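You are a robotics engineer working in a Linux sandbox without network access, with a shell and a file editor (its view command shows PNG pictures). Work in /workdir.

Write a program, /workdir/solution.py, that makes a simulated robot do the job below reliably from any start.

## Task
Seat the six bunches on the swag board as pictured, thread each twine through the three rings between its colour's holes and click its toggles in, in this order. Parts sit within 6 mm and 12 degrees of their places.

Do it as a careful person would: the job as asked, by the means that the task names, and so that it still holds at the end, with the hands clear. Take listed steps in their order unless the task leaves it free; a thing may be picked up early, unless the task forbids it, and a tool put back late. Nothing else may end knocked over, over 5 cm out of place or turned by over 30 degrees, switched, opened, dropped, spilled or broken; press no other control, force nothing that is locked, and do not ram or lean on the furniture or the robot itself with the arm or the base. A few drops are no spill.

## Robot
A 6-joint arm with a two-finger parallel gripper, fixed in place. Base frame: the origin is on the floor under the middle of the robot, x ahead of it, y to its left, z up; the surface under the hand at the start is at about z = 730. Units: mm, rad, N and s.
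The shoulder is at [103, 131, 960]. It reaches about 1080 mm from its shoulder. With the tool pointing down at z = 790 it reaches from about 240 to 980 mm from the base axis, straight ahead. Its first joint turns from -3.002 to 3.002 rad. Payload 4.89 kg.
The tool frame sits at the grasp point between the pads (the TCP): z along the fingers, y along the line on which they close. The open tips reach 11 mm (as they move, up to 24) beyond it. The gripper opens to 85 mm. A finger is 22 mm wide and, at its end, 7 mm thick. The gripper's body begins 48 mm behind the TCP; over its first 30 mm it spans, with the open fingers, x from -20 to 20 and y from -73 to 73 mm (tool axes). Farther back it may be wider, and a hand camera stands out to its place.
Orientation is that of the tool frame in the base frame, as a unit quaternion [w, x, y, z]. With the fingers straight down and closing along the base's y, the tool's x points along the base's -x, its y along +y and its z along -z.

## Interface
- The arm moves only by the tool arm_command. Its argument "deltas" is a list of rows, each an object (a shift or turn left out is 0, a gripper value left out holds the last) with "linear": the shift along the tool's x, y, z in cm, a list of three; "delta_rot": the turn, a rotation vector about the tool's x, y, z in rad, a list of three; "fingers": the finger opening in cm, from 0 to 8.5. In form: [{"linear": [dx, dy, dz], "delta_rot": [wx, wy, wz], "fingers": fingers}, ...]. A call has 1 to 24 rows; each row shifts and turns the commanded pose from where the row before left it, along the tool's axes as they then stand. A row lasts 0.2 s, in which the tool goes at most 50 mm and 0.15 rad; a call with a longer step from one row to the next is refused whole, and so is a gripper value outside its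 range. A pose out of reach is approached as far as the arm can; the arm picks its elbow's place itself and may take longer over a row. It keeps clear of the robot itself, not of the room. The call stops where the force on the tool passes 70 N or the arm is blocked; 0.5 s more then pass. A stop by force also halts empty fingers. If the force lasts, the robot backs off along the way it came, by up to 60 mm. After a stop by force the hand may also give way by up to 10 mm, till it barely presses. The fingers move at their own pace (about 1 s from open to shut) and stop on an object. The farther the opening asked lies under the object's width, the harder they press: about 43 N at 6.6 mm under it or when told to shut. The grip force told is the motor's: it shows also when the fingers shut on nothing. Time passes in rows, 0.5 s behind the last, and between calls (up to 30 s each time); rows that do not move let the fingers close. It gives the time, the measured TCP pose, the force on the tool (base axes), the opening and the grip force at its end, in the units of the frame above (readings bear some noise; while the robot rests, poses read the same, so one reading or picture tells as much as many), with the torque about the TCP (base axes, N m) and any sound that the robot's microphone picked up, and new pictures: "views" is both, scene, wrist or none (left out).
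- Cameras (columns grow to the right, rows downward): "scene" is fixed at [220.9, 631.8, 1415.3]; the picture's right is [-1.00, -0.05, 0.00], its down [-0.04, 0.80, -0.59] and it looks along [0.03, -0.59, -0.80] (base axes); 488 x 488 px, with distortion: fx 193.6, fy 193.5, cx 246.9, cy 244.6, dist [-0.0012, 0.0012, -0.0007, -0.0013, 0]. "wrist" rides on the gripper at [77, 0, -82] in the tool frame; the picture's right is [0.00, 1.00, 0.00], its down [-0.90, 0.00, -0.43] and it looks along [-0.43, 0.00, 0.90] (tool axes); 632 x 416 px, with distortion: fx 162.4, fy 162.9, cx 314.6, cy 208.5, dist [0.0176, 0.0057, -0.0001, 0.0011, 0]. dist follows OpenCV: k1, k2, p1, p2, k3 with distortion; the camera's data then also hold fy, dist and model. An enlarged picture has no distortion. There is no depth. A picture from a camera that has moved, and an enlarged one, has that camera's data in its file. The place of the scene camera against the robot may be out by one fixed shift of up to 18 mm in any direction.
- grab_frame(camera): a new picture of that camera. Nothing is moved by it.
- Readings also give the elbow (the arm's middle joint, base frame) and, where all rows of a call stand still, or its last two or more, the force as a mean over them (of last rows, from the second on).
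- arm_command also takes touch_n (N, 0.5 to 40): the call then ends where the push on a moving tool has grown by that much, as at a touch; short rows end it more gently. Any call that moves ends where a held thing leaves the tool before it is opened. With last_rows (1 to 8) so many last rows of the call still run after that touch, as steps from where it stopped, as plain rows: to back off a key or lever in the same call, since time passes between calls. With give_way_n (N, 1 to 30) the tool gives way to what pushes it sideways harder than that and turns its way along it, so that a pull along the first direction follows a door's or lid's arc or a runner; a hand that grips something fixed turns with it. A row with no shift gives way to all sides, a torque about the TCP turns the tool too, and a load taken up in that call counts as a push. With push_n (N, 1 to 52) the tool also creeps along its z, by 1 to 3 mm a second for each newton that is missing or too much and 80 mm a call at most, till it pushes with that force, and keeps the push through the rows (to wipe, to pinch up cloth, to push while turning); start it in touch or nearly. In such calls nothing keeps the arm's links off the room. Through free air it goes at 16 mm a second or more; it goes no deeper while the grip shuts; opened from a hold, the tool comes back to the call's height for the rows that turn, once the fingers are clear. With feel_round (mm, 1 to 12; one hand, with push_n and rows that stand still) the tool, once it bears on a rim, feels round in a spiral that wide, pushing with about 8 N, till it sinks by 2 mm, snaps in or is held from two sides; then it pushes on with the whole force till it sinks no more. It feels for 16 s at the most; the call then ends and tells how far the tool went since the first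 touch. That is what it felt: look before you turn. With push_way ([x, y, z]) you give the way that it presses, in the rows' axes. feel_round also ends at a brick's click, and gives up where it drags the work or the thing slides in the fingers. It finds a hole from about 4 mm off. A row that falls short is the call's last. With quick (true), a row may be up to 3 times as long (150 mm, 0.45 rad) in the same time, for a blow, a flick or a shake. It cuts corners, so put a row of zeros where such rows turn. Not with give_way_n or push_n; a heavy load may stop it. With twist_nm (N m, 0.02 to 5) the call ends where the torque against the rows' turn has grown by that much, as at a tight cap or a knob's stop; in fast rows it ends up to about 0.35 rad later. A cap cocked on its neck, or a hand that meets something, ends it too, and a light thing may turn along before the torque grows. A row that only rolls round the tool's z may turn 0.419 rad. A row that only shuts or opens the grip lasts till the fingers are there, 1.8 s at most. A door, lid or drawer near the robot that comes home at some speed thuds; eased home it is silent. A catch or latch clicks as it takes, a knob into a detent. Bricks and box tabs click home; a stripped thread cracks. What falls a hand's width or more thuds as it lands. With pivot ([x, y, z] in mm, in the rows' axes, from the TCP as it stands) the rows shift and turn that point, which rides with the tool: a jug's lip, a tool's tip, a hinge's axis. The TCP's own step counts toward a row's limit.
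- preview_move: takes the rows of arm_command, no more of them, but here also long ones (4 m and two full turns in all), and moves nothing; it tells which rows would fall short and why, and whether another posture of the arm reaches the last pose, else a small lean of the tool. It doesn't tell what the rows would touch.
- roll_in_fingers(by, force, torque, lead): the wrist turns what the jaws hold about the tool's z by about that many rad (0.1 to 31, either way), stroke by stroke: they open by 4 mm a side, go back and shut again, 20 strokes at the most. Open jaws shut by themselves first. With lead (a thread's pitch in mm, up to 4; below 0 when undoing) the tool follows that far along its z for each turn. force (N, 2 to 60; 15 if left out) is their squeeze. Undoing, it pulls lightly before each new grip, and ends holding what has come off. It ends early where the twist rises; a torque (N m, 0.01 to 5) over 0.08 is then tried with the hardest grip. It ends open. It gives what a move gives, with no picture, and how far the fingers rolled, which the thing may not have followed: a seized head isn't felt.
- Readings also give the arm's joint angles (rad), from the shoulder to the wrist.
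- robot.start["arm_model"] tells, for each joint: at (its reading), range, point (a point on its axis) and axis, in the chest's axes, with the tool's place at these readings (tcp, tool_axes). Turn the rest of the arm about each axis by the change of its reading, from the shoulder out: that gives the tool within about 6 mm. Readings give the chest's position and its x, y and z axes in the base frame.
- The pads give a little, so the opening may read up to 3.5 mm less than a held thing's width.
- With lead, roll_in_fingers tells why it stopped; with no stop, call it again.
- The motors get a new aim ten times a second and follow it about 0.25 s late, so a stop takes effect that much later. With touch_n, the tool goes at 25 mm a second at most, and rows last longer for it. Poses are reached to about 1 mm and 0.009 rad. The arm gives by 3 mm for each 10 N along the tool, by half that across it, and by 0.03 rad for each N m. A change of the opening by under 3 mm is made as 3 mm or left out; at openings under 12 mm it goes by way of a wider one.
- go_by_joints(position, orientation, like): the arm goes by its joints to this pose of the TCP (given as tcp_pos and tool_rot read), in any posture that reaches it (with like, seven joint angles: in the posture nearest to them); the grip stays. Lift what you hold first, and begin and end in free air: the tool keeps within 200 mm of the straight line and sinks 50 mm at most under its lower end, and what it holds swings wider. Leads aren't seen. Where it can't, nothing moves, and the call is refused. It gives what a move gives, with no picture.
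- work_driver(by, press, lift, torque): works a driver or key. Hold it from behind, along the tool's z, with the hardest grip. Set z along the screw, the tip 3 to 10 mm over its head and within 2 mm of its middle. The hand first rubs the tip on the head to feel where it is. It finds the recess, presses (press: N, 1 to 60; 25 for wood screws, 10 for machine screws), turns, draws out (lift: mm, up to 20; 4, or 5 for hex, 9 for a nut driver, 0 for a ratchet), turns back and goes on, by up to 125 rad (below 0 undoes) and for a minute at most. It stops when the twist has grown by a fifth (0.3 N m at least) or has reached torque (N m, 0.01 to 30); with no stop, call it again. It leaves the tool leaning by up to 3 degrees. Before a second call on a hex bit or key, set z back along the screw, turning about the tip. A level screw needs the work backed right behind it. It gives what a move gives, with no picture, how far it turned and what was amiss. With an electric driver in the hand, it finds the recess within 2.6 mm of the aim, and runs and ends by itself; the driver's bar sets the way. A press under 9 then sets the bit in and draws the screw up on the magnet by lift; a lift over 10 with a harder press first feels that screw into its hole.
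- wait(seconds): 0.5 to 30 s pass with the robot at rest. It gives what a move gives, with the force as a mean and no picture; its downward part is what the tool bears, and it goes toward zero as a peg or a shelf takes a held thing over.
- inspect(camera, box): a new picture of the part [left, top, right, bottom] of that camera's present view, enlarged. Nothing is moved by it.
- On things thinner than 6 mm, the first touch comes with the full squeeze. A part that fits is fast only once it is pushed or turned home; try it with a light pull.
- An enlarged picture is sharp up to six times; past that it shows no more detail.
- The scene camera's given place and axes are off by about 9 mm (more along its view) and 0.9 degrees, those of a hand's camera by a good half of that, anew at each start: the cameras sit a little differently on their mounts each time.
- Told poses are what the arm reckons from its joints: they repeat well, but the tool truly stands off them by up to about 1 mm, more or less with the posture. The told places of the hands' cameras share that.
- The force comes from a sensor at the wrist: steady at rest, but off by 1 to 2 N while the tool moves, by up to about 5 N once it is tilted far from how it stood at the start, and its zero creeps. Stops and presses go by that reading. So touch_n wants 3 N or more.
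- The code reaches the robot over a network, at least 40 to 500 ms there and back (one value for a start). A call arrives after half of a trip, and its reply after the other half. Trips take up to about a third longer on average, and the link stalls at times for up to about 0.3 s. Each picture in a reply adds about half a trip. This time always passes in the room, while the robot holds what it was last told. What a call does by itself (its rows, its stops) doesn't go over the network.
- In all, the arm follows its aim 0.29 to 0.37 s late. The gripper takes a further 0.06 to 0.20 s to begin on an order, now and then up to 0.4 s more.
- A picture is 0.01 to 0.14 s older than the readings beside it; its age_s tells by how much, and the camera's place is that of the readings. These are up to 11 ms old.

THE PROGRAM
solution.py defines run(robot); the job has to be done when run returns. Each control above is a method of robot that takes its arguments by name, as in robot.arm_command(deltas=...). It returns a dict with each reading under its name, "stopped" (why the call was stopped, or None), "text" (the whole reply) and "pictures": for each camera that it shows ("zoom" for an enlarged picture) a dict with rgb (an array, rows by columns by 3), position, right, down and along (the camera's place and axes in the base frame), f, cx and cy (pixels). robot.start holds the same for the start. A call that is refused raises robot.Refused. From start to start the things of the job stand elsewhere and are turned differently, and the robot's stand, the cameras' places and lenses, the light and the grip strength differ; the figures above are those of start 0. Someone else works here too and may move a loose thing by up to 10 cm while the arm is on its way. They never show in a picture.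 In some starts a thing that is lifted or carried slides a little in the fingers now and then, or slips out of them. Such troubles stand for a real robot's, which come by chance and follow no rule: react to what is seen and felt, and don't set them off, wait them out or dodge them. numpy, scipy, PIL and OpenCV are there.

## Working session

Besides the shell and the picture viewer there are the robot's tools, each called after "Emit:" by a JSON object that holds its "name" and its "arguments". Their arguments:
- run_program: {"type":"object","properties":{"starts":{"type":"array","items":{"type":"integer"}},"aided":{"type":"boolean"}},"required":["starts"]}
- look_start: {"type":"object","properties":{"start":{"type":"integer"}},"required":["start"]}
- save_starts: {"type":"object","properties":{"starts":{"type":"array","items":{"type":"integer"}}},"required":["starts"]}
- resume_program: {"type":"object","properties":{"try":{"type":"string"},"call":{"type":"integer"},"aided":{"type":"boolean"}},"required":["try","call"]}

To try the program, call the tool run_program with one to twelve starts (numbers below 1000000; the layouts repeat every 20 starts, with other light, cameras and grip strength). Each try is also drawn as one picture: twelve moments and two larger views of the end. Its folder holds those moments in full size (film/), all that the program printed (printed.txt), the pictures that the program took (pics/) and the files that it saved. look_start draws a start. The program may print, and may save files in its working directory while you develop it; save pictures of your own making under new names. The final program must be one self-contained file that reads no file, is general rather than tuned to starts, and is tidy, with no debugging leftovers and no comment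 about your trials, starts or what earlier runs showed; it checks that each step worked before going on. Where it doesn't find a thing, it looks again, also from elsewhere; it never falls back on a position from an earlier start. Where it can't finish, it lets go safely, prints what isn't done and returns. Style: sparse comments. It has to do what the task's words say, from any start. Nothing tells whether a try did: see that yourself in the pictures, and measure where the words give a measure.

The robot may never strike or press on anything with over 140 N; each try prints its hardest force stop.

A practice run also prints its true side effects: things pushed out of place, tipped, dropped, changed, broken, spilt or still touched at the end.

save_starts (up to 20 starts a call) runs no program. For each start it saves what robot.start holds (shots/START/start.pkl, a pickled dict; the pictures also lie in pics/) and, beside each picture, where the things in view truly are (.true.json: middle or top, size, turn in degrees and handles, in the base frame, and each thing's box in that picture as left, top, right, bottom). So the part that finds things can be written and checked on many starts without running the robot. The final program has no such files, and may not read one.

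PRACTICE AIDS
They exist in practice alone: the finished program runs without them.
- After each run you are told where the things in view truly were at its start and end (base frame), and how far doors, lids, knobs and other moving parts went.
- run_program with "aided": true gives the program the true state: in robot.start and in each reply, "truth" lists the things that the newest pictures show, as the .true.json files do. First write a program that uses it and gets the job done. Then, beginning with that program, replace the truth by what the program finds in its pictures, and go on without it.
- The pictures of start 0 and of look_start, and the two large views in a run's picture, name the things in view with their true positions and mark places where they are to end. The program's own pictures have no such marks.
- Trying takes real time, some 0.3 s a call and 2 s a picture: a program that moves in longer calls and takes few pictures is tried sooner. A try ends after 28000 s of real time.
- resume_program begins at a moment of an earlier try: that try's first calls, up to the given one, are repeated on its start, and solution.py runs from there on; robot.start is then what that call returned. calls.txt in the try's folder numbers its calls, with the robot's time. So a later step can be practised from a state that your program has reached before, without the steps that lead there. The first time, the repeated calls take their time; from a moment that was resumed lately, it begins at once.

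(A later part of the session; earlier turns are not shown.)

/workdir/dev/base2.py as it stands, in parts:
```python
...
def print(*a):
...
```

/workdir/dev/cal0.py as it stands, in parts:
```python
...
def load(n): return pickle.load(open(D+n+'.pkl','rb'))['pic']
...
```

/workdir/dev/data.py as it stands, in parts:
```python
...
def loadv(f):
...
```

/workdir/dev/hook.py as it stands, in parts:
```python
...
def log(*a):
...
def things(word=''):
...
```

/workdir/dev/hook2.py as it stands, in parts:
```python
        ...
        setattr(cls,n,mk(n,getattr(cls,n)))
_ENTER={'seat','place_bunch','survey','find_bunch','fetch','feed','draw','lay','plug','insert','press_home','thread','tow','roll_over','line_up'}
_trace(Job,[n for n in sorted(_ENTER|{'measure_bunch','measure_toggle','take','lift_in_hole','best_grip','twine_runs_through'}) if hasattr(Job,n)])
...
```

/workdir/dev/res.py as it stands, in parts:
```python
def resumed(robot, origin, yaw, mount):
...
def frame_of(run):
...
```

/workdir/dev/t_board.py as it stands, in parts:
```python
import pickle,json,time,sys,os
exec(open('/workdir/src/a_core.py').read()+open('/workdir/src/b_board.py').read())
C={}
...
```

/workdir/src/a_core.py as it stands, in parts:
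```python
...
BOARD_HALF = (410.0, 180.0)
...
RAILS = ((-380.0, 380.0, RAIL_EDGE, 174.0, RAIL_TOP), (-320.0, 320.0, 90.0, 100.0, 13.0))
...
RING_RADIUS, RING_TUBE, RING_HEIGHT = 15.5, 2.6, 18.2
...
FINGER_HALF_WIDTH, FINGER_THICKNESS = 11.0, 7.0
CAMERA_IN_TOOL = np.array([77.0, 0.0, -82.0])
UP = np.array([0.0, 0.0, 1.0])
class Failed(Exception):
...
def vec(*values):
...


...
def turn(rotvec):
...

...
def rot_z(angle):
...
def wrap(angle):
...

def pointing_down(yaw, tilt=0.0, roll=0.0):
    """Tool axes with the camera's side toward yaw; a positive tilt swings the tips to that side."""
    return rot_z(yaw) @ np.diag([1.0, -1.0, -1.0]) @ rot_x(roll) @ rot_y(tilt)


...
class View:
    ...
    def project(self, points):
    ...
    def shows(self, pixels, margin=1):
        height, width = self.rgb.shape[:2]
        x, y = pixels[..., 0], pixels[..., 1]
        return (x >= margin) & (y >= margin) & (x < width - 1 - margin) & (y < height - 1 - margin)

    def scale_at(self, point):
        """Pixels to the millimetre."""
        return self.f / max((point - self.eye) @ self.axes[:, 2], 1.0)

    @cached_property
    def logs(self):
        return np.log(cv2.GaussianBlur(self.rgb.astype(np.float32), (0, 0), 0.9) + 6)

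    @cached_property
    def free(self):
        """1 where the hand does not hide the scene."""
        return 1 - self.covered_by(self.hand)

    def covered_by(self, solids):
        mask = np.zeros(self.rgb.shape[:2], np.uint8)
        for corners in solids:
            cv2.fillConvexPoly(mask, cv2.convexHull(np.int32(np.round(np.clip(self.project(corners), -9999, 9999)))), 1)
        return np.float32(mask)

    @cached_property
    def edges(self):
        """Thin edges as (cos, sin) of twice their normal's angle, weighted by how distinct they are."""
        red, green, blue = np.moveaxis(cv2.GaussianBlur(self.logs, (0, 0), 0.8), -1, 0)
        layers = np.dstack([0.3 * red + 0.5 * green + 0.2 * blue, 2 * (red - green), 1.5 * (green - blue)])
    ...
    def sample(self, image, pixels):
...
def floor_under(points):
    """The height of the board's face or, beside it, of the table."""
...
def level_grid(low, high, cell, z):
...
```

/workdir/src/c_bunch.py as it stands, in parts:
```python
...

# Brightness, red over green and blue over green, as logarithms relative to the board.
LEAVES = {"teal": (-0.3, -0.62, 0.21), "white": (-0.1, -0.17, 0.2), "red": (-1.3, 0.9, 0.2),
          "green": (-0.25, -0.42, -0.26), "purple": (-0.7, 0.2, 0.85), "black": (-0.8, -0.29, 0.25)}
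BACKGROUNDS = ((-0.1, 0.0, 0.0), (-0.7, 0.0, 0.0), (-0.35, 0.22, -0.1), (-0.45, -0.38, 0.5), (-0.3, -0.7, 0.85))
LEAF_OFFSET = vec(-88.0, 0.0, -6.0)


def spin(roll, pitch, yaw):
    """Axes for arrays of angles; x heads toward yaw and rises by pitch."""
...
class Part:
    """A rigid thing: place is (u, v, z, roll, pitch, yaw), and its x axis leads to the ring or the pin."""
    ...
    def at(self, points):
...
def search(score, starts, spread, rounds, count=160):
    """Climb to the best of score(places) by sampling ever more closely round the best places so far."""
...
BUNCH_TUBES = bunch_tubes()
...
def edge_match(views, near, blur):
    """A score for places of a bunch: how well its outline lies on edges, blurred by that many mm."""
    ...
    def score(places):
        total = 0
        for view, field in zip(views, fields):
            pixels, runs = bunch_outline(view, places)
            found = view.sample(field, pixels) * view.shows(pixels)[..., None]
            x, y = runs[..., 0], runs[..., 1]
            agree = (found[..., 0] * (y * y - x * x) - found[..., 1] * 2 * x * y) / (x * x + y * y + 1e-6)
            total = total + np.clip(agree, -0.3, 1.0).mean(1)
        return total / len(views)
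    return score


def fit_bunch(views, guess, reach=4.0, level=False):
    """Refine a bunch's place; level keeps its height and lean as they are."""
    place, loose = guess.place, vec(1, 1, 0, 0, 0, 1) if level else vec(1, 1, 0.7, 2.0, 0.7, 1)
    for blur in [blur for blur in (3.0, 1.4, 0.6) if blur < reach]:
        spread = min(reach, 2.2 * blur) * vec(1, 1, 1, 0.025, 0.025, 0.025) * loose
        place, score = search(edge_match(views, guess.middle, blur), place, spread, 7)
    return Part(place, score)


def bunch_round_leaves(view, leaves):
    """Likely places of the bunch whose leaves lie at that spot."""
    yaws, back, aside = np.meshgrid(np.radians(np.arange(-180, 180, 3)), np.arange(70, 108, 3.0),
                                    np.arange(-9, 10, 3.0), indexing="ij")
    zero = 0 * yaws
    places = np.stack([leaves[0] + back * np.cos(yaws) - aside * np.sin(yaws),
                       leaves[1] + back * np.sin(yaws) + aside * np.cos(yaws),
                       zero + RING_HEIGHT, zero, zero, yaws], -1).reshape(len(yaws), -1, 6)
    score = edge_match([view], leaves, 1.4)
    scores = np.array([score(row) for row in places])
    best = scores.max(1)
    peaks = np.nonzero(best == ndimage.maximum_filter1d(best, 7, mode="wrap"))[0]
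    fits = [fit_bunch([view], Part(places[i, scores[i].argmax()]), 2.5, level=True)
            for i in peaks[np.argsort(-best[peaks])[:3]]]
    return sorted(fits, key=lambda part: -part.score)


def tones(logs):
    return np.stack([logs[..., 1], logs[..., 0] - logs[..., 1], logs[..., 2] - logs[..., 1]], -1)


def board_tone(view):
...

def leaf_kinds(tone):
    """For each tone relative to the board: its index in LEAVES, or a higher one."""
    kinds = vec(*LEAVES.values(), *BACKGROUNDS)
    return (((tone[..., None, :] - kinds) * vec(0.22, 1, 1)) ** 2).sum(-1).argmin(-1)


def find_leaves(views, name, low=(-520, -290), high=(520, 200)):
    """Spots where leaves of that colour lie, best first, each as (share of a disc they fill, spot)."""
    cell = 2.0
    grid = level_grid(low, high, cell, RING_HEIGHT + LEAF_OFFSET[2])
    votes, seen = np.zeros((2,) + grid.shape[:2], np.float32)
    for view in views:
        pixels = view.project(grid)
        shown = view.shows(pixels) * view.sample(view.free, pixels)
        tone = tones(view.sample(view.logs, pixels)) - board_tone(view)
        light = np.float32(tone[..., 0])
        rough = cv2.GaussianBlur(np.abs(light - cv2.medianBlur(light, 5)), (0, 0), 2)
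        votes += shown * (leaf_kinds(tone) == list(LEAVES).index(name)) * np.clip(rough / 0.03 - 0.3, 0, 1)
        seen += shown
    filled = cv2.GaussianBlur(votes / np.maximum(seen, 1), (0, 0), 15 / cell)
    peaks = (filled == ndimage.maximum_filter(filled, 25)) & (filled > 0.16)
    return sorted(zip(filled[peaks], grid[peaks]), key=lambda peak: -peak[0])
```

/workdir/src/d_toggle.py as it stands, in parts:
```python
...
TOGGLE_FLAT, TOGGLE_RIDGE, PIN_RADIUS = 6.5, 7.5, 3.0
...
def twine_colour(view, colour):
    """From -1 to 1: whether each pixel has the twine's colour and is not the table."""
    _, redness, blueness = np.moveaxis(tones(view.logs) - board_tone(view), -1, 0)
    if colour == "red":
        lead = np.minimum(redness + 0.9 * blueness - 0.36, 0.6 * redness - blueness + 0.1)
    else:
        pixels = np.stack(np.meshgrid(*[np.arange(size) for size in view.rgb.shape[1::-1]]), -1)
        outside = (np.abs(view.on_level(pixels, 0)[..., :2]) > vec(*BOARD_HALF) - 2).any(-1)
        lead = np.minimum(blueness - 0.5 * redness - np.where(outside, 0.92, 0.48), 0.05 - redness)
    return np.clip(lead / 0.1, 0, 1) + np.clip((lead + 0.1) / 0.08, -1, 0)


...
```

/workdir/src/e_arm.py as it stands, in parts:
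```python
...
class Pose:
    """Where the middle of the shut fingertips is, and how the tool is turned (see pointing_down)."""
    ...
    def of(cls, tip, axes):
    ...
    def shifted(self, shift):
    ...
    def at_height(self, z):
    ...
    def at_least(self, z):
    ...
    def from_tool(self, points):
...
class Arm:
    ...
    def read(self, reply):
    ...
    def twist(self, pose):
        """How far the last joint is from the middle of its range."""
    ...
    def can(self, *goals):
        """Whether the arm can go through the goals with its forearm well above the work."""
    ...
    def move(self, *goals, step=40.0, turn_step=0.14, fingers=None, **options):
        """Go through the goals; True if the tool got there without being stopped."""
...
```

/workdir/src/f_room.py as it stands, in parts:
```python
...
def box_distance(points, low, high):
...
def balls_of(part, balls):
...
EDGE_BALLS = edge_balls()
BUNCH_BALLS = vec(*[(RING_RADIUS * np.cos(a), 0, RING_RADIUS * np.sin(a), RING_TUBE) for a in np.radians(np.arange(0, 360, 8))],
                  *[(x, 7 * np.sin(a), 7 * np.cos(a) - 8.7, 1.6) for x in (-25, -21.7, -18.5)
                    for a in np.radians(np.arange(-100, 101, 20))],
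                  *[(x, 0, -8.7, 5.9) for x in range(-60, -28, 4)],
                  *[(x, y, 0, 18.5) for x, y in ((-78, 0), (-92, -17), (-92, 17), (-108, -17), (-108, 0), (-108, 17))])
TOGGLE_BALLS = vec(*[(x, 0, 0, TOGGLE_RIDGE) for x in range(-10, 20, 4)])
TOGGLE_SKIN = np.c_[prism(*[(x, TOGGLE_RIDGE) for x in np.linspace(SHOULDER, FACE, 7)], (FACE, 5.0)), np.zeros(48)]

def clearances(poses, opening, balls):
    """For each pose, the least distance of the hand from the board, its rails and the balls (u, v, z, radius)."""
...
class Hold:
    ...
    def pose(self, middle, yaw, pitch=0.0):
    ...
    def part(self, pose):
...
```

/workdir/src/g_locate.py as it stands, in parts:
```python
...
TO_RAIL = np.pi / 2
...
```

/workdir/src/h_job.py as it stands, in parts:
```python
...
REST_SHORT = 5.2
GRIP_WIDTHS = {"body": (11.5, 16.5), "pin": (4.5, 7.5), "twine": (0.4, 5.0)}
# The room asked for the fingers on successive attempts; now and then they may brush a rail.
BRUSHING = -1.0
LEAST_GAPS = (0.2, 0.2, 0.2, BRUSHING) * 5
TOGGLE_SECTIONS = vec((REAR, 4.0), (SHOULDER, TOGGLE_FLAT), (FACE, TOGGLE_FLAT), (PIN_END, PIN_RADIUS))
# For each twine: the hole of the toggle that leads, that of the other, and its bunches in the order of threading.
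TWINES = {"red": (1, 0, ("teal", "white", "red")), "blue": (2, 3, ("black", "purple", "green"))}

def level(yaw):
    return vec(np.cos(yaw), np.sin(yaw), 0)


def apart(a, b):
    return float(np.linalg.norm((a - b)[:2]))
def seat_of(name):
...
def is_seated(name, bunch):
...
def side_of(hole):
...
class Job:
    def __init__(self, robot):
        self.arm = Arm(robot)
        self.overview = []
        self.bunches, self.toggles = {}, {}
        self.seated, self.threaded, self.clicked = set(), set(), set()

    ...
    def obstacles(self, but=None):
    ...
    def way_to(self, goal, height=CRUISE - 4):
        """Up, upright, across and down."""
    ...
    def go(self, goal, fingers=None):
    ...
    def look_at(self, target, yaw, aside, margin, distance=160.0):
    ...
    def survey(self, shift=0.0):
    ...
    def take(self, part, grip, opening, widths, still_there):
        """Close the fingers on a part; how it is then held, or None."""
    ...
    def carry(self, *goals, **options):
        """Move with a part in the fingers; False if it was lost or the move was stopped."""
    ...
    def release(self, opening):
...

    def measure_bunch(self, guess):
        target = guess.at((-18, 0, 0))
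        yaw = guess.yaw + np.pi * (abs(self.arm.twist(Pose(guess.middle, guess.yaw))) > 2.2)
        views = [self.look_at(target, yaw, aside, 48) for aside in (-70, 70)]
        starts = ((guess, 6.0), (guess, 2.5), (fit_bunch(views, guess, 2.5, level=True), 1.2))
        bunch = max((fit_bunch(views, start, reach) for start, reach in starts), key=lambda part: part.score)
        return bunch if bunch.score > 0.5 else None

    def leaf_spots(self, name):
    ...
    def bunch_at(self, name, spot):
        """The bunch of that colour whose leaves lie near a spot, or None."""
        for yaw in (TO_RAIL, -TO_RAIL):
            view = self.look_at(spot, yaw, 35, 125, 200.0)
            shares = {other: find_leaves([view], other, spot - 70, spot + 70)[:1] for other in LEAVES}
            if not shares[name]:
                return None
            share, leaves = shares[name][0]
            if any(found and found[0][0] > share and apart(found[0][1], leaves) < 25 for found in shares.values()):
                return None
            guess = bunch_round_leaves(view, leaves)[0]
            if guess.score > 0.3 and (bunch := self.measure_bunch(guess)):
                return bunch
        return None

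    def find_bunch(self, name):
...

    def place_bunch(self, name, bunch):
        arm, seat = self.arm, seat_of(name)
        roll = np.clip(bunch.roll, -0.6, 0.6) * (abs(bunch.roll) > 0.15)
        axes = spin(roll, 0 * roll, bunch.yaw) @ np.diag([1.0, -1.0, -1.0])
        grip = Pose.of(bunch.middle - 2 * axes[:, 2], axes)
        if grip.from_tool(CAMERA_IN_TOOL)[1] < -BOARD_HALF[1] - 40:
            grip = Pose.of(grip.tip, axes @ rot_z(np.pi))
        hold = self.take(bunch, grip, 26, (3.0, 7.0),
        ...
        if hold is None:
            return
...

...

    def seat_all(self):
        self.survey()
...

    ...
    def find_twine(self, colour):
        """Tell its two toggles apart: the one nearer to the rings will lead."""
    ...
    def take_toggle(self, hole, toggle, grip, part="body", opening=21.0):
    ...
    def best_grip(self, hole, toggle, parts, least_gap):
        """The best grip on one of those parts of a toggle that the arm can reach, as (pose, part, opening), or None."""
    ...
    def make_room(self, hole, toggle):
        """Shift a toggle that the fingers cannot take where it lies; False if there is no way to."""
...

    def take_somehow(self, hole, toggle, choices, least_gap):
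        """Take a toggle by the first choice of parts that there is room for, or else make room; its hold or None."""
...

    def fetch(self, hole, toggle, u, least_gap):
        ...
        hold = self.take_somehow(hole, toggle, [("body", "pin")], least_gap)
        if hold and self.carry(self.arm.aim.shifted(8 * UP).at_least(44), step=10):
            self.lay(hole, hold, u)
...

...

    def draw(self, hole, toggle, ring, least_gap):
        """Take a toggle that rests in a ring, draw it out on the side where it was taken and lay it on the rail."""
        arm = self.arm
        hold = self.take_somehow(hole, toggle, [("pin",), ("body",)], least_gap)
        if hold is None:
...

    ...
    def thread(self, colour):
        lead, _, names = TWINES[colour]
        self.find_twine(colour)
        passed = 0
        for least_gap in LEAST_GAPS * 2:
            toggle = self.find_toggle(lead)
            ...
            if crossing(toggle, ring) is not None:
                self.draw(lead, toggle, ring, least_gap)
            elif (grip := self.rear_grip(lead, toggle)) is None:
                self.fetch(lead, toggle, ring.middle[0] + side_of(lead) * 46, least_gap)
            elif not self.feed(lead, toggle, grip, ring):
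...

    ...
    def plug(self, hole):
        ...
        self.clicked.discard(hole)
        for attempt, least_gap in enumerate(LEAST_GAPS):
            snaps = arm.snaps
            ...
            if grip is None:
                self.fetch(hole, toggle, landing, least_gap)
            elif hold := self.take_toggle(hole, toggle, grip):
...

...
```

View /workdir/pics/a.png

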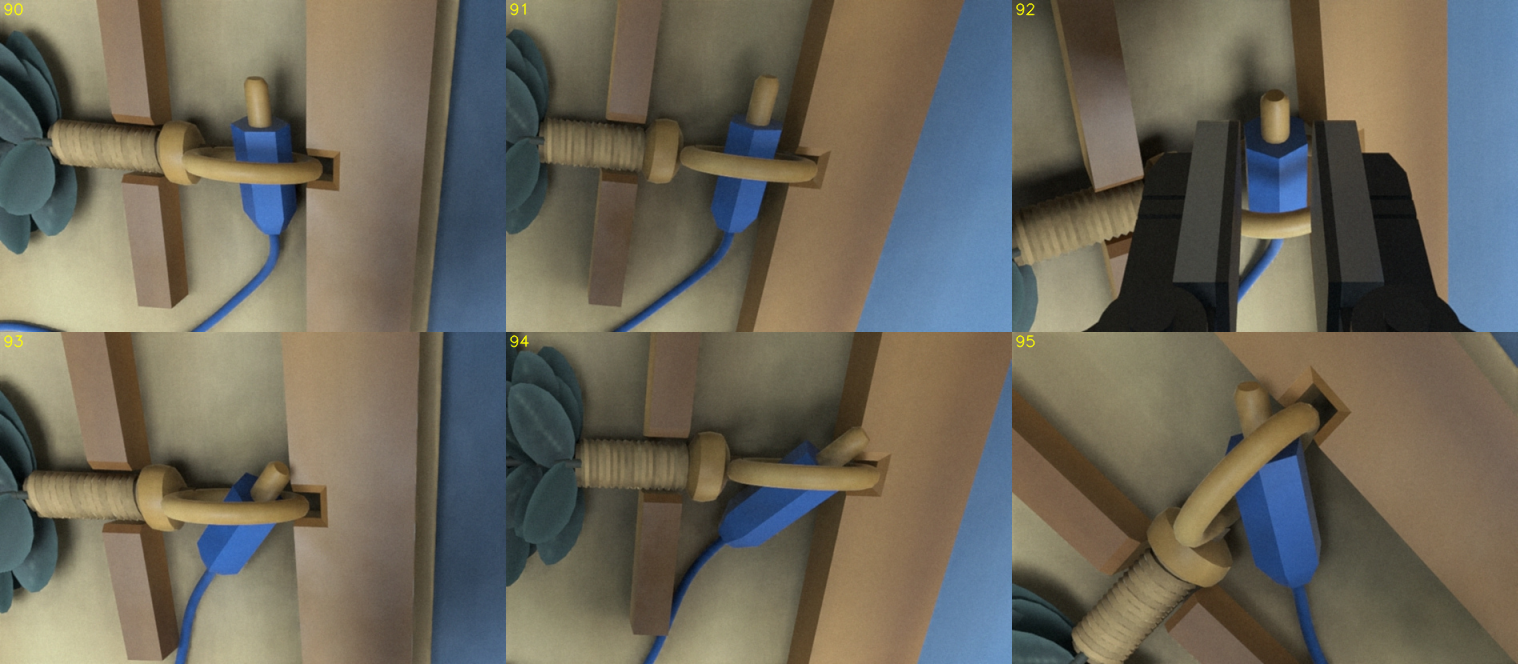

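```bash
cd /workdir && cp -r src src_bak_029 && python3 - <<'EOF'
import re
def sub(f,a,b,n=1):
    s=open(f).read(); assert s.count(a)>=1,(f,a); 
    if n==1: assert s.count(a)==1,(f,a,s.count(a))
    open(f,'w').write(s.replace(a,b))
c='src/c_bunch.py'
sub(c,'''        return total / len(views)
    return score
''','''        lowest = places[:, 2] - RING_RADIUS * np.abs(np.cos(places[:, 3])) - RING_TUBE
        return total / len(views) - 0.03 * np.maximum(floor_under(places) - 3 - lowest, 0)
    return score
''')
sub(c,'''def bunch_round_leaves(view, leaves):
    """Likely places of the bunch whose leaves lie at that spot."""
''','''def level_bunch_round(view, leaves):
    """The likeliest place of a bunch that lies level with its leaves at that spot."""
''')
sub(c,'''    return sorted(fits, key=lambda part: -part.score)


def tones''','''    return max(fits, key=lambda part: part.score)


def leaning_bunch_round(views, leaves, others):
    """The likeliest place of a bunch that has fallen anyhow with its leaves at that spot, the others apart."""
    drawn = np.random.default_rng(0).uniform((-1.7, -0.45, -np.pi, 72, -12, 6, 0), (1.7, 0.6, np.pi, 106, 12, 6, 28),
                                             (80000, 7))
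    middles = leaves + drawn[:, 6:] * UP + (spin(*drawn[:, :3].T) @ drawn[:, 3:6, None])[..., 0]
    places = np.c_[middles, drawn[:, :3]][(middles[:, 2] > floor_under(middles)) & (middles[:, 2] < 70)]
    scores = np.concatenate(list(map(edge_match(views, leaves, 3.0), np.array_split(places, 60))))
    fits = []
    for _ in range(12):
        place = places[scores.argmax()]
        scores[(np.linalg.norm(places[:, :3] - place[:3], axis=1) < 9) & (np.abs(places[:, 3] - place[3]) < 0.6)] = -1
        fits.append(fit_bunch(views, Part(place), 6.0))
    return max(fits, key=lambda part: part.score - any(np.linalg.norm(part.middle - other.middle) < 12
                                                       for other in others))


def tones''')
sub(c,'LEAF_OFFSET = vec(-88.0, 0.0, -6.0)\n','LEAF_OFFSET = vec(-88.0, 0.0, -6.0)\nSTEM_OFFSET = vec(-39.0, 0.0, -8.7)\n')

f='src/f_room.py'
sub(f,'''TOGGLE_SKIN =''','''PIN_BALLS = vec(*[(x, 0, 0, PIN_RADIUS) for x in (16, 19, 22)])
TOGGLE_SKIN =''')
open(f,'a').write('''def open_space(point, balls):
    """How far a point is from the balls and, seen from above, from the rails."""
    rails = [box_distance(point[:2], vec(u0, v0), vec(u1, v1)) for u0, u1, v0, v1, _ in RAILS]
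    return min(*rails, *(np.linalg.norm(balls[:, :3] - point, axis=1) - balls[:, 3]))


def toggle_pushes(toggle, balls):
    """Short level pushes on a toggle with the shut fingertips, each as (merit, first pose, last pose)."""
    starts, ends, gains = [], [], []
    for along, radius in ((-8, TOGGLE_RIDGE), (9, TOGGLE_RIDGE), (22, PIN_RADIUS)):
        point = toggle.at((along, 0, 0))
        for yaw in np.radians(np.arange(0, 360, 30)):
            way, across = level(yaw), level(yaw + np.pi / 2)
            gain = open_space(point + 7 * way, balls) - open_space(point, balls)
            for turned, ahead, wide in ((0, FINGER_HALF_WIDTH, 4.5), (np.pi / 2, FINGER_THICKNESS, 8.5)):
                for aside, rise in [(aside, rise) for aside in (0, -wide, wide) for rise in (-0.7, 0, 0.5)]:
                    start = Pose(point - (radius + ahead + 2) * way + aside * across + rise * radius * UP, yaw + turned)
                    starts.append(start)
                    ends.append(start.shifted(9 * way))
                    gains.append(gain - 0.1 * abs(aside) - rise)
    own = balls_of(toggle, np.vstack([TOGGLE_SKIN, PIN_BALLS]))
    gaps = np.minimum(clearances(starts, 0, np.vstack([balls, own])), clearances(ends, 0, balls))
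    return list(zip(vec(*gains) + 8 * np.minimum(gaps, 1), starts, ends))


''')
h='src/h_job.py'
sub(h,'''def level(yaw):
    return vec(np.cos(yaw), np.sin(yaw), 0)


''','')
sub('src/a_core.py','''def pointing_down(''','''def level(yaw):
    return vec(np.cos(yaw), np.sin(yaw), 0)


def pointing_down(''')
sub(h,'''        for yaw in (TO_RAIL, -TO_RAIL):
            view = self.look_at(spot, yaw, 35, 125, 200.0)
            shares = {other: find_leaves([view], other, spot - 70, spot + 70)[:1] for other in LEAVES}
''','''        views = []
        for yaw in (TO_RAIL, -TO_RAIL):
            views.append(self.look_at(spot, yaw, 35, 125, 200.0))
            shares = {other: find_leaves(views, other, spot - 70, spot + 70)[:1] for other in LEAVES}
''')
sub(h,'''            guess = bunch_round_leaves(view, leaves)[0]
            if guess.score > 0.3 and (bunch := self.measure_bunch(guess)):
                return bunch
        return None
''','''            guess = level_bunch_round(views[-1], leaves)
            if guess.score > 0.3 and (bunch := self.measure_bunch(name, guess)):
                return bunch
        others = [part for other, part in self.bunches.items() if other != name]
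        return self.measure_bunch(name, leaning_bunch_round(views, leaves, others))
''')
sub(h,'''    def measure_bunch(self, guess):
''','''    def measure_bunch(self, name, guess):
''')
sub(h,'''        return bunch if bunch.score > 0.5 else None
''','''        mistaken = any(np.linalg.norm(bunch.middle - self.bunches[other].middle) < 12 for other in self.seated - {name})
        return bunch if bunch.score > 0.5 and not mistaken else None
''')
a=open(h).read(); i=a.index('    def place_bunch('); j=a.index('    def seat_all(')
a=a[:i]+'''    def place_bunch(self, name, bunch, by_stem):
        """Carry a bunch to its seat by its ring or, to roll it upright, by its stem."""
        arm, seat = self.arm, seat_of(name)
        roll = np.clip(bunch.roll, -0.6, 0.6) * (abs(bunch.roll) > 0.15)
        if by_stem:
            grip = Pose(bunch.at(STEM_OFFSET) - 4 * UP, bunch.yaw)
        else:
            axes = spin(roll, 0 * roll, bunch.yaw) @ np.diag([1.0, -1.0, -1.0])
            top = Part((*bunch.middle, bunch.roll, 0, bunch.yaw)).at((0, 0, RING_RADIUS))
            grip = Pose.of(top + 13.5 * axes[:, 2], axes)
        if grip.from_tool(CAMERA_IN_TOOL)[1] < -BOARD_HALF[1] - 40:
            grip = Pose.of(grip.tip, grip.axes @ rot_z(np.pi))
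        grip = grip.shifted(max(1 - clearances([grip], 26, np.zeros((0, 4)))[0], 0) * UP)
        hold = self.take(bunch, grip, 26, GRIP_WIDTHS["stem" if by_stem else "ring"],
                         lambda view: edge_match([view], bunch.middle, 2.0)(bunch.place[None])[0] > 0.2)
        if hold is None:
            return False
        down = hold.pose(seat.middle, seat.yaw)
        if by_stem:
            down = Pose.of(down.tip + vec(0, -16, 6), turn(-roll * seat.axis) @ down.axes)
        lift = 46 if apart(bunch.middle, seat.middle) > 15 or abs(wrap(bunch.yaw - seat.yaw)) > 0.3 else 20
        if self.carry(arm.aim.at_height(down.tip[2] + lift), step=15) and self.carry(down.shifted(lift * UP), step=30):
            self.carry(down.shifted(18 * UP), step=15)
        if arm.opening > 3:
            self.carry(arm.aim.at_height(down.tip[2] - 2), step=4, touch_n=5)
        self.bunches[name] = hold.part(arm.pose)
        self.release(20)
        return True

    def seat(self, name):
        misses = 0
        for _ in range(10):
            bunch = self.measure_bunch(name, self.bunches[name]) if name in self.bunches else None
            self.bunches[name] = bunch = bunch or self.find_bunch(name)
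            if is_seated(name, bunch):
                self.seated.add(name)
                return
            self.seated.discard(name)
            by_stem = (abs(bunch.roll) > 1.1) != (misses % 3 == 2)
            misses = 0 if self.place_bunch(name, bunch, by_stem) else misses + 1
        raise Failed(f"the {name} bunch would not go into its seat")

'''+a[j:]
open(h,'w').write(a)
sub(h,'''GRIP_WIDTHS = {"body": (11.5, 16.5), "pin": (4.5, 7.5), "twine": (0.4, 5.0)}
# The room asked for the fingers on successive attempts; now and then they may brush a rail.
BRUSHING = -1.0
LEAST_GAPS = (0.2, 0.2, 0.2, BRUSHING) * 5
''','''GRIP_WIDTHS = {"ring": (3.0, 7.0), "stem": (8.0, 18.5), "body": (11.5, 16.5), "pin": (4.5, 7.5), "twine": (0.4, 5.0)}
# The room asked for the fingers; where a toggle lies tight, they may brush a rail.
CLEAR, BRUSHING = 0.2, -1.0
''')
a=open(h).read(); i=a.index('    def take_somehow('); j=a.index('        if hold and self.carry(self.arm.aim.shifted(8 * UP)')
a=a[:i]+'''    def nudge(self, hole, toggle):
        """Push a toggle a little toward open space, each time in a somewhat different way."""
        arm = self.arm
        pushes = sorted(toggle_pushes(toggle, self.obstacles(hole)), key=lambda push: self.random.normal(-push[0], 0.7))
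        for _, start, end in pushes[:10]:
            flip = np.pi * (abs(arm.twist(start)) > np.pi / 2)
            start, end = (Pose(pose.tip, pose.angles[0] + flip) for pose in (start, end))
            if arm.can(*self.way_to(start)) and self.go(start.shifted(15 * UP).at_least(40), fingers=0):
                if arm.move(start, step=4, touch_n=3):
                    arm.move(end, step=1.5, touch_n=8)
                    arm.move(arm.aim.shifted(0.2 * (start.tip - end.tip)), step=2)
                arm.move(arm.aim.at_height(56), step=8)
                return

    def take_somehow(self, hole, toggle, choices):
        """Take a toggle by the first choice of parts that there is room for, or else make room; its hold or None."""
        self.tight_spots.append(toggle.middle)
        tries = sum(apart(spot, toggle.middle) < 4 for spot in self.tight_spots[-8:])
        for gap in ((CLEAR, BRUSHING), (CLEAR, BRUSHING), (BRUSHING,), ())[(tries - 1) % 4]:
            for parts in choices:
                if grip := self.best_grip(hole, toggle, parts, gap):
                    return self.take_toggle(hole, toggle, *grip)
            if gap == CLEAR and self.make_room(hole, toggle):
                return None
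        self.nudge(hole, toggle)
        return None

    def fetch(self, hole, toggle, u):
        """Take a toggle in whatever way there is room for, and lay it where it can be taken properly."""
        hold = self.take_somehow(hole, toggle, [("body", "pin")])
'''+a[j:]
open(h,'w').write(a)
sub(h,'def draw(self, hole, toggle, ring, least_gap):','def draw(self, hole, toggle, ring):')
sub(h,'[("pin",), ("body",)], least_gap)','[("pin",), ("body",)])')
sub(h,'''        self.find_twine(colour)
        passed = 0
        for least_gap in LEAST_GAPS * 2:''','''        for name in names:
            self.seat(name)
        self.find_twine(colour)
        passed = 0
        for _ in range(50):''')
sub(h,'self.draw(lead, toggle, ring, least_gap)','self.draw(lead, toggle, ring)')
sub(h,'side_of(lead) * 46, least_gap)','side_of(lead) * 46)')
sub(h,'for attempt, least_gap in enumerate(LEAST_GAPS):','for attempt in range(24):')
sub(h,'self.fetch(hole, toggle, landing, least_gap)','self.fetch(hole, toggle, landing)')
sub(h,'''        self.overview = []
        self.bunches, self.toggles = {}, {}
''','''        self.random = np.random.default_rng(0)
        self.overview, self.tight_spots = [], []
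        self.bunches, self.toggles = {}, {}
''')
EOF
sed -i "s/'tow','roll_over','line_up'}/'tow','roll_over','line_up','nudge'}/" dev/hook2.py
tail -c 300 src/f_room.py; grep -n 'least_gap' src/*.py; grep -n 'take_somehow' -A3 src/h_job.py | head -5
cat > dev/t_push.py <<'EOF'
exec(open('/workdir/dev/data.py').read())
balls=np.vstack([balls_of(seat_of(n),BUNCH_BALLS) for n in LEAVES])
t=Part((283.1,124.8,10.4,0,np.radians(26),np.radians(138)))
t0=time.time(); P=toggle_pushes(t,balls); print(time.time()-t0,len(P))
for m,a,b in sorted(P,key=lambda p:-p[0])[:12]: print(round(m,1),a.tip,b.tip,np.degrees(a.angles))
EOF
python3 dev/t_push.py
```

```text
                 gains.append(gain - 0.1 * abs(aside) - rise)
    own = balls_of(toggle, np.vstack([TOGGLE_SKIN, PIN_BALLS]))
    gaps = np.minimum(clearances(starts, 0, np.vstack([balls, own])), clearances(ends, 0, balls))
    return list(zip(vec(*gains) + 8 * np.minimum(gaps, 1), starts, ends))


src/h_job.py:282:    def best_grip(self, hole, toggle, parts, least_gap):
src/h_job.py:288:            if gap > least_gap and self.arm.can(*self.way_to(self.arm.in_range(pose))):
397:    def take_somehow(self, hole, toggle, choices):
398-        """Take a toggle by the first choice of parts that there is room for, or else make room; its hold or None."""
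399-        self.tight_spots.append(toggle.middle)
400-        tries = sum(apart(spot, toggle.middle) < 4 for spot in self.tight_spots[-8:])
--
1.5542776584625244 648
14.2 [259.9 150.   20. ] [259.9 141.   20. ] [360.   0.   0.]
13.6 [259.9 150.   21.5] [259.9 141.   21.5] [360.   0.   0.]
12.4 [259.9 150.   17.9] [259.9 141.   17.9] [360.   0.   0.]
2.0 [308.9 120.    1.6] [299.9 120.    1.6] [180.   0.   0.]
1.9 [308.4 113.6  10.6] [300.7 118.1  10.6] [150.   0.   0.]
1.6 [308.9 124.5   1.6] [299.9 124.5   1.6] [180.   0.   0.]
1.6 [308.9 115.5   1.6] [299.9 115.5   1.6] [180.   0.   0.]
1.3 [308.9 120.    6.9] [299.9 120.    6.9] [180.   0.   0.]
0.9 [308.9 124.5   6.9] [299.9 124.5   6.9] [180.   0.   0.]
0.9 [308.9 115.5   6.9] [299.9 115.5   6.9] [180.   0.   0.]
0.8 [308.9 120.   10.6] [299.9 120.   10.6] [180.   0.   0.]
0.4 [308.9 124.5  10.6] [299.9 124.5  10.6] [180.   0.   0.]
```

```bash
cd /workdir && python3 - <<'EOF'
def sub(f,a,b):
    s=open(f).read(); assert s.count(a)==1,(f,a,s.count(a))
    open(f,'w').write(s.replace(a,b))
h='src/h_job.py'
sub(h,'''        self.tight_spots.append(toggle.middle)
        tries = sum(apart(spot, toggle.middle) < 4 for spot in self.tight_spots[-8:])
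        for gap in ((CLEAR, BRUSHING), (CLEAR, BRUSHING), (BRUSHING,), ())[(tries - 1) % 4]:
''','''        self.vain_tries = self.vain_tries + 1 if apart(toggle.middle, self.last_tried) < 4 else 0
        self.last_tried = toggle.middle
        for gap in ((CLEAR, BRUSHING), (CLEAR, BRUSHING), (BRUSHING,), ())[self.vain_tries % 4]:
''')
sub(h,'''        self.overview, self.tight_spots = [], []
''','''        self.overview = []
        self.last_tried, self.vain_tries = np.full(3, np.inf), 0
''')
EOF
cat > dev/e12.py <<'EOF'
@guarded
def run(robot):
    import json
    name,mode,who,seated,guess=json.load(open('/workdir/dev/args.json'))
    job=resumed(robot,*frame_of(name))
    job.seated=set(seated); job.bunches={n:seat_of(n) for n in seated}
    if mode=='seat':
        job.bunches[who]=Part((*guess,0,0,TO_RAIL)); job.seat(who)
    if mode=='thread':
        lead=TWINES[who][0]; job.toggles[lead]=Part((*guess,0,0,np.pi)); job.find_twine=lambda c:None; job.seat=lambda n:None
        job.thread(who)
    job.survey(); log('END',things())
EOF
dev/mk e12; grep -n 'DROP' -A6 runs/029_start21/log.txt | sed -n 9,16p | cut -c1-100;  grep -n '#18[789] ' runs/029_start22/log.txt | cut -c1-100
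echo '["029_start21","seat","red",["teal","white"],[-170,52,18]]' > dev/args.json
```

```text
121:DROP at [-170.5   52.6   65.6] [90.1  0.4 -0.3] work/seat_all/g/seat/g/place_bunch
122-#93 fingers 13.8 14.1 0.1 F [-0.1 -0.4  0. ]
123-#94 move [-170.5   52.7   73.8] [90.  0. -0.] err [ 0.   0.1 -0.3] F [-0.1 -0.   0.1] o 14.1  14
124-#95 fingers 0 0.0 20.4 F [-0.1  0.1  0. ]
125-#96 fingers 20 20.0 0.0 F [-0.1  0.1  0. ]
126-#97 move [-170.6   52.6  103.7] [90.  0. -0.] err [ 0.   0.  -0.4] F [ 0.2 -0.4 -0.1] o 20.0  15
127-#98 move [-100.3  -22.3  124.4] [90.  0.  0.] err [0.2 0.3 0.4] F [-0.2  0.2  0. ] o 26.0  152.0
248:#187 move [275.  128.3  65.6] [90. -1.  0.] err [-15.   -9.7  -1. ] F [-0.4 -0.1 -0.4] o 0.0 STO
249:#188 fingers 20 19.9 0.1 F [-0.5  0.1 -0.4]
250:#189 move [260.1 119.   94.6] [90. -1.  0.] err [ 0.3 -0.1 -0.1] F [ 0.3 -0.1 -0.3] o 19.9  281.
```

Emit:
{"name": "resume_program", "arguments": {"try": "029_start21", "call": 97, "aided": true}}

```text
start 21: the program ran to its end; ended at 265 s after 84 calls; force stops 0; side effects: none; picture: runs/030_start21/film.png
truly, at the start (base frame, mm): ringed willow bunch middle [610.0, -508.0, 759.0], turned 45.0 degrees; ringed bud bunch middle [759.0, -359.0, 759.0], turned 45.0 degrees; ringed berry bunch middle [462.0, -656.0, 759.0], turned 45.0 degrees; ringed fern bunch middle [833.0, -285.0, 759.0], turned 45.0 degrees; ringed heather bunch middle [536.0, -582.0, 759.0], turned 45.0 degrees; ringed eucalyptus bunch middle [684.0, -433.0, 759.0], turned 45.0 degrees; red twine middle [322.0, -661.0, 743.0]; red toggle middle [404.0, -775.0, 747.0], turned 45.0 degrees; red toggle middle [435.0, -744.0, 747.0], turned 45.0 degrees; blue twine middle [838.0, -145.0, 743.0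]; blue toggle middle [951.0, -227.0, 747.0], turned 45.0 degrees; blue toggle middle [920.0, -258.0, 747.0], turned 45.0 degrees
truly, at the end (base frame, mm): ringed willow bunch middle [332.0, -545.0, 759.0], turned 45.0 degrees; ringed bud bunch middle [395.0, -481.0, 759.0], turned 45.0 degrees; ringed berry bunch middle [460.0, -504.0, 766.0], turned 31.0 degrees; ringed fern bunch middle [833.0, -285.0, 759.0], turned 45.0 degrees; ringed heather bunch middle [536.0, -581.0, 759.0], turned 44.0 degrees; ringed eucalyptus bunch middle [684.0, -433.0, 759.0], turned 45.0 degrees; red twine middle [322.0, -661.0, 743.0]; red toggle middle [404.0, -775.0, 747.0], turned 45.0 degrees; red toggle middle [435.0, -744.0, 747.0], turned 45.0 degrees; blue twine middle [838.0, -145.0, 743.0]; blue toggle middle [951.0, -227.0, 747.0], turned 45.0 degrees; blue toggle middle [920.0, -258.0, 747.0], turned 45.0 degrees; swag board middle [580.0, -403.0, 743.0], turned 45.0 degrees
FAILED the red bunch would not go into its seat
```

```bash
cd /workdir && cat runs/030_start21/log.txt | dev/f 160 | head -70
```

```text
>> #0 seat red
#1 move [-100. -23.8 70.8] [90. 0. 0.] err [-0.2 -0.2 0.3] F [-0.1 0.6 -0.1] o 26.0 153.3
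#2 look v001 g/seat/g/measure_bunch/look_at
#3 move [-240. -23.8 70.8] [90. 0. 0.] err [-0.4 -0.1 0.5] F [0.1 0.4 0.1] o 26.0 155.2
#4 look v002 g/seat/g/measure_bunch/look_at
<< #4 measure_bunch = [-175.4 52.5 19. ] r25 p18.3 y107.7 s0.54 | bud err [ 23.3 -68.2 -14.4] 0 0
>> #4 place_bunch red [-175.4 52.5 19. ] r25 p18.3 y107.7 s0.54 False
#5 move [-161.6 56.9 50.8] [108. 0. 25.] err [ 0.5 0.3 -0. ] F [ 1.4 -0.6 -0.5] o 26.0 158.4
#6 look v003 g/seat/g/place_bunch/_take2/g/take
#7 move [-174.6 52.8 20.8] [108. 0. 25.] err [-0.3 -0.6 -0. ] F [ 1.3 -0.2 -0.2] o 26.0 160.8
#8 fingers 0 0.0 20.5 F [ 1.5 -0.4 0.1]
#9 fingers 26 26.0 0.1 F [ 1.3 -0.2 0.2]
#10 move [-161.6 56.9 50.8] [108. 0. 25.] err [ 0.4 0.2 -0. ] F [ 0.9 -0.2 -1.3] o 26.0 165.4
<< #10 take = None
<< #10 place_bunch = False
#11 move [-85.9 2.4 66.2] [108. 0. 0.] err [ 0.6 0.3 -0.9] F [-0.2 0.2 -0.2] o 26.0 167.8
#12 look v004 g/seat/g/measure_bunch/look_at
#13 move [-219.3 -40.2 66.2] [108. 0. 0.] err [-0.6 -0. 0.7] F [0.6 0.1 0.1] o 26.0 169.7
#14 look v005 g/seat/g/measure_bunch/look_at
<< #14 measure_bunch = [-180.3 45. 13.8] r31 p32.2 y90.6 s0.53 | bud err [ 4. -72.6 -30.9] 0 0
>> #14 place_bunch red [-180.3 45. 13.8] r31 p32.2 y90.6 s0.53 False
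#15 move [-159.9 45.3 48. ] [91. -0. 31.] err [ 0.2 0.3 -0.1] F [ 1.5 -0.9 -1. ] o 26.0 172.8
#16 look v006 g/seat/g/place_bunch/_take2/g/take
#17 move [-179.2 45.1 15.6] [91. -0. 31.] err [ 4.1 -0.2 6.8] F [ 2. -1. 0.1] o 26.0 STOP row 8: touch 175.4
#18 move [-159.9 45.3 48. ] [91. -0. 31.] err [-0.2 0.3 0. ] F [ 1.1 -0.6 -1.3] o 26.0 177.0
<< #18 take = None
<< #18 place_bunch = False
#19 move [-109.5 -27.3 66. ] [91. 0. 0.] err [ 0.5 0.5 -0.6] F [ 0.1 0.1 -0.1] o 26.0 179.4
#20 look v007 g/seat/g/measure_bunch/look_at
#21 move [-249.4 -28.8 66. ] [91. 0. 0.] err [ 0. -0.3 -0.2] F [ 0.7 0. -0.2] o 26.0 181.3
#22 look v008 g/seat/g/measure_bunch/look_at
<< #22 measure_bunch = [-184.2 37.3 13.8] r30 p36.4 y87.2 s0.57 | bud err [ -1.8 -78.9 -34.1] 0 0
>> #22 place_bunch red [-184.2 37.3 13.8] r30 p36.4 y87.2 s0.57 True
#23 move [-189.9 10.6 48. ] [87. 0. 0.] err [-0.4 0. 0. ] F [0.3 0. 0. ] o 26.0 183.7
#24 look v009 g/seat/g/place_bunch/_take2/g/take
#25 move [-189.9 10.6 1. ] [87. 0. 0.] err [-0.3 -0.5 16.3] F [ 0.3 -0.3 1.7] o 26.0 STOP row 9: touch 186.3
#26 move [-189.9 10.6 48. ] [87. 0. 0.] err [0.2 0.2 0. ] F [ 0.4 -0.1 -0.3] o 26.0 187.9
<< #26 take = None
<< #26 place_bunch = False
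#27 move [-117.8 -38.4 66. ] [87. 0. 0.] err [ 0.1 -0.1 0. ] F [-0.2 -0.1 0.3] o 26.0 189.7
#28 look v010 g/seat/g/measure_bunch/look_at
#29 move [-257.7 -31.6 66. ] [87. 0. 0.] err [-0.2 0.7 -0.2] F [0.7 0.1 0.2] o 26.0 191.7
#30 look v011 g/seat/g/measure_bunch/look_at
<< #30 measure_bunch = [-184.3 37.6 13.9] r28 p36.0 y88.9 s0.58 | bud err [ -0.6 -78.8 -33.6] 0 0
>> #30 place_bunch red [-184.3 37.6 13.9] r28 p36.0 y88.9 s0.58 False
#31 move [-166.4 37.3 48. ] [89. 0. 28.] err [ 0.9 -0.3 -0.3] F [ 1. -0.6 -1.2] o 26.0 194.7
#32 look v012 g/seat/g/place_bunch/_take2/g/take
#33 move [-183.4 37.6 15.7] [89. 0. 28.] err [ 3.7 -0.2 8. ] F [ 1.7 -0.8 0. ] o 26.0 STOP row 8: touch 197.2
#34 move [-166.4 37.3 48. ] [89. 0. 28.] err [ 0.2 -0.5 -0.3] F [ 1.5 -0.8 -1.5] o 26.0 198.8
<< #34 take = None
<< #34 place_bunch = False
#35 move [-115.8 -36.2 66. ] [89. 0. 0.] err [ 0.1 -0.4 -0.8] F [0.2 0.2 0. ] o 26.0 201.2
#36 look v013 g/seat/g/measure_bunch/look_at
#37 move [-255.7 -33.4 66. ] [89. 0. 0.] err [-0.2 0.5 0.4] F [ 0.5 -0.4 0. ] o 26.0 203.1
#38 look v014 g/seat/g/measure_bunch/look_at
<< #38 measure_bunch = [-184.6 37.8 13.3] r28 p36.0 y88.9 s0.58 | bud err [ -0.9 -78.7 -34.2] 0 0
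>> #38 place_bunch red [-184.6 37.8 13.3] r28 p36.0 y88.9 s0.58 False
#39 move [-166.3 37.4 48. ] [89. -0. 28.] err [ 0.4 0.3 -0.1] F [ 1.3 -0.4 -0.9] o 26.0 206.1
#40 look v015 g/seat/g/place_bunch/_take2/g/take
#41 move [-183.7 37.8 15.1] [89. -0. 28.] err [5. 0.1 8.1] F [ 1.8 -0.9 0.2] o 26.0 STOP row 8: touch 208.6
#42 move [-166.3 37.4 48. ] [89. -0. 28.] err [-0.8 -0.9 0.1] F [ 1.2 -0.6 -1.7] o 26.0 210.3
<< #42 take = None
<< #42 place_bunch = False
#43 move [-116.1 -36. 66. ] [89. 0. 0.] err [ 0.7 -0. -0.8] F [-0. 0.4 -0.2] o 26.0 212.7
#44 look v016 g/seat/g/measure_bunch/look_at
#45 move [-256. -33.2 66. ] [89. 0. 0.] err [-0.6 1. 0.2] F [ 0.8 -0.1 0.3] o 26.0 214.6
#46 look v017 g/seat/g/measure_bunch/look_at
<< #46 measure_bunch = [-186.3 42.4 13.1] r29 p37.6 y85.5 s0.58 | bud err [ -5.1 -73. -35.6] 0 0
>> #46 place_bunch red [-186.3 42.4 13.1] r29 p37.6 y85.5 s0.58 True
#47 move [-192.7 16.6 48. ] [85. 0. 0.] err [0.4 0.4 0.3] F [0.4 0.3 0.5] o 26.0 217.4
```

```bash
cd /workdir && cat > dev/t_b4.py <<'EOF'
exec(open('/workdir/dev/data.py').read())
import re
rows=[]
for d in sorted(glob.glob('/workdir/runs/02[6-9]_*')+glob.glob('/workdir/runs/030_*')):
    last=[]
    for l in open(d+'/log.txt'):
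        m=re.search(r'look v(\d+)',l)
        if m: last=(last+[int(m[1])])[-2:]
        m=re.match(r'<< #\d+ measure_bunch = \[(.*?)\] r(\S+) p(\S+) y(\S+) s(\S+) \| (\w+) err \[(.*?)\]',l)
        if m:
            b=Part((*map(float,m[1].split()),*np.radians([float(m[i]) for i in (2,3,4)])),float(m[5]))
            err=np.linalg.norm(list(map(float,m[7].split())))
            if err<6 and np.random.rand()>0.35: rows.append((err,b.score,np.nan,np.nan,np.nan)); continue
            vs=[loadv(f'{d}/v{n:03d}.pkl') for n in last]
            T=np.vstack([tones(v.sample(v.logs,v.project(b.at(BUNCH_TUBES[0][:34]))))-board_tone(v) for v in vs])
            rows.append((err,b.score,np.median(T[:,1]),np.median(T[:,2]),np.mean(T[:,1]-T[:,2]>0.1)))
R=np.array(rows); np.set_printoptions(precision=2)
g=R[:,0]<6
print(g.sum()); print(np.nanpercentile(R[g],[0,1,5,50,95,100],axis=0)); print(R[~g])
EOF
python3 dev/t_b4.py
```

```text
403
[[ 0.3   0.66  0.08 -0.25  0.69]
 [ 0.51  0.68  0.08 -0.25  0.74]
 [ 0.79  0.69  0.1  -0.24  0.83]
 [ 1.85  0.75  0.13 -0.22  0.97]
 [ 2.91  0.8   0.14 -0.19  1.  ]
 [ 3.57  0.83  0.15 -0.18  1.  ]]
[[80.66  0.51 -0.22  0.17  0.  ]
 [89.57  0.54 -0.22  0.16  0.  ]
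 [91.8   0.55 -0.21  0.17  0.  ]
 [93.13  0.58 -0.21  0.18  0.  ]
 [92.71  0.58 -0.19  0.2   0.  ]
 [73.49  0.54 -0.19  0.12  0.03]
 [79.    0.53 -0.18  0.16  0.  ]
 [85.97  0.57 -0.19  0.21  0.  ]
 [85.67  0.58 -0.18  0.2   0.  ]
 [85.81  0.58 -0.18  0.21  0.  ]
 [81.38  0.58 -0.25  0.18  0.  ]
 [84.91  0.59 -0.19  0.2   0.  ]
 [81.17  0.58 -0.25  0.18  0.  ]
 [85.14  0.58 -0.19  0.2   0.  ]
 [84.91  0.57 -0.2   0.21  0.  ]]
```

```bash
cd /workdir && python3 - <<'EOF'
def sub(f,a,b):
    s=open(f).read(); assert s.count(a)==1,(f,a,s.count(a))
    open(f,'w').write(s.replace(a,b))
c='src/c_bunch.py'
sub(c,'''    return Part(place, score)


def level_bunch''','''    ring = Part(place).at(RING_CIRCLE)
    tone = np.vstack([view.sample(view.tones, view.project(ring)) for view in views])
    wooden = np.mean(tone[:, 1] - tone[:, 2] > 0.1)
    return Part(place, score * min(0.4 + 1.2 * wooden, 1))


def level_bunch''')
s=open(c).read()
i=s.index('def tones(logs)'); j=s.index('def leaf_kinds')
s=s[:i]+s[j:]
open(c,'w').write(s)
sub(c,'tone = tones(view.sample(view.logs, pixels)) - board_tone(view)','tone = view.sample(view.tones, pixels)')
sub(c,'''STEM_OFFSET = vec(-39.0, 0.0, -8.7)
''','''STEM_OFFSET = vec(-39.0, 0.0, -8.7)
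RING_CIRCLE = vec(*[(RING_RADIUS * np.cos(a), 0, RING_RADIUS * np.sin(a)) for a in np.radians(np.arange(0, 360, 8))])
''')
sub('src/a_core.py','''    @cached_property
    def free(self):''','''    @cached_property
    def tones(self):
        """Brightness, red over green and blue over green, as logarithms relative to the board's wood."""
        red, green, blue = np.moveaxis(self.logs, -1, 0)
        tones = np.dstack([green, red - green, blue - green])
        pixels = self.project(level_grid((-400, -175), (400, 135), 4, 0))
        seen = self.sample(tones, pixels)[self.shows(pixels) & (self.sample(self.free, pixels) > 0.5)]
        wood = seen[(seen[:, 2] < -0.12) & (seen[:, 1] > 0) & (seen[:, 1] < 0.33)]
        return tones - np.float32(np.median(wood, 0) if len(wood) > 50 else (5.1, 0.15, -0.32))

    @cached_property
    def free(self):''')
sub(c,'# Brightness, red over green and blue over green, as logarithms relative to the board.\n','# The tones of the leaves, in the pictured order from the red end, and those of other things.\n')
sub('src/d_toggle.py','np.moveaxis(tones(view.logs) - board_tone(view), -1, 0)','np.moveaxis(view.tones, -1, 0)')
sub('src/f_room.py','''vec(*[(RING_RADIUS * np.cos(a), 0, RING_RADIUS * np.sin(a), RING_TUBE) for a in np.radians(np.arange(0, 360, 8))],''','''vec(*[(*point, RING_TUBE) for point in RING_CIRCLE],''')
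EOF
grep -n 'board_tone\|tones(' src/*.py; dev/mk e12
```

```text
src/a_core.py:144:    def tones(self):
```

Emit:
{"name": "resume_program", "arguments": {"try": "029_start21", "call": 97, "aided": true}}

```text
start 21: the program ran to its end; ended at 205 s after 32 calls; force stops 0; side effects: none; picture: runs/031_start21/film.png
truly, at the start (base frame, mm): ringed willow bunch middle [610.0, -508.0, 759.0], turned 45.0 degrees; ringed bud bunch middle [759.0, -359.0, 759.0], turned 45.0 degrees; ringed berry bunch middle [462.0, -656.0, 759.0], turned 45.0 degrees; ringed fern bunch middle [833.0, -285.0, 759.0], turned 45.0 degrees; ringed heather bunch middle [536.0, -582.0, 759.0], turned 45.0 degrees; ringed eucalyptus bunch middle [684.0, -433.0, 759.0], turned 45.0 degrees; red twine middle [322.0, -661.0, 743.0]; red toggle middle [404.0, -775.0, 747.0], turned 45.0 degrees; red toggle middle [435.0, -744.0, 747.0], turned 45.0 degrees; blue twine middle [838.0, -145.0, 743.0]; blue toggle middle [951.0, -227.0, 747.0], turned 45.0 degrees; blue toggle middle [920.0, -258.0, 747.0], turned 45.0 degrees
truly, at the end (base frame, mm): ringed willow bunch middle [332.0, -545.0, 759.0], turned 45.0 degrees; ringed bud bunch middle [394.0, -480.0, 759.0], turned 43.0 degrees; ringed berry bunch middle [460.0, -418.0, 759.0], turned 46.0 degrees; ringed fern bunch middle [833.0, -285.0, 759.0], turned 45.0 degrees; ringed heather bunch middle [536.0, -582.0, 759.0], turned 45.0 degrees; ringed eucalyptus bunch middle [684.0, -433.0, 759.0], turned 45.0 degrees; red twine middle [322.0, -661.0, 743.0]; red toggle middle [404.0, -775.0, 747.0], turned 45.0 degrees; red toggle middle [435.0, -744.0, 747.0], turned 45.0 degrees; blue twine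 middle [838.0, -145.0, 743.0]; blue toggle middle [951.0, -227.0, 747.0], turned 45.0 degrees; blue toggle middle [920.0, -258.0, 747.0], turned 45.0 degrees; swag board middle [580.0, -403.0, 743.0], turned 45.0 degrees; swag leaflet middle [948.0, -596.0, 863.0], turned -129.0 degrees
```

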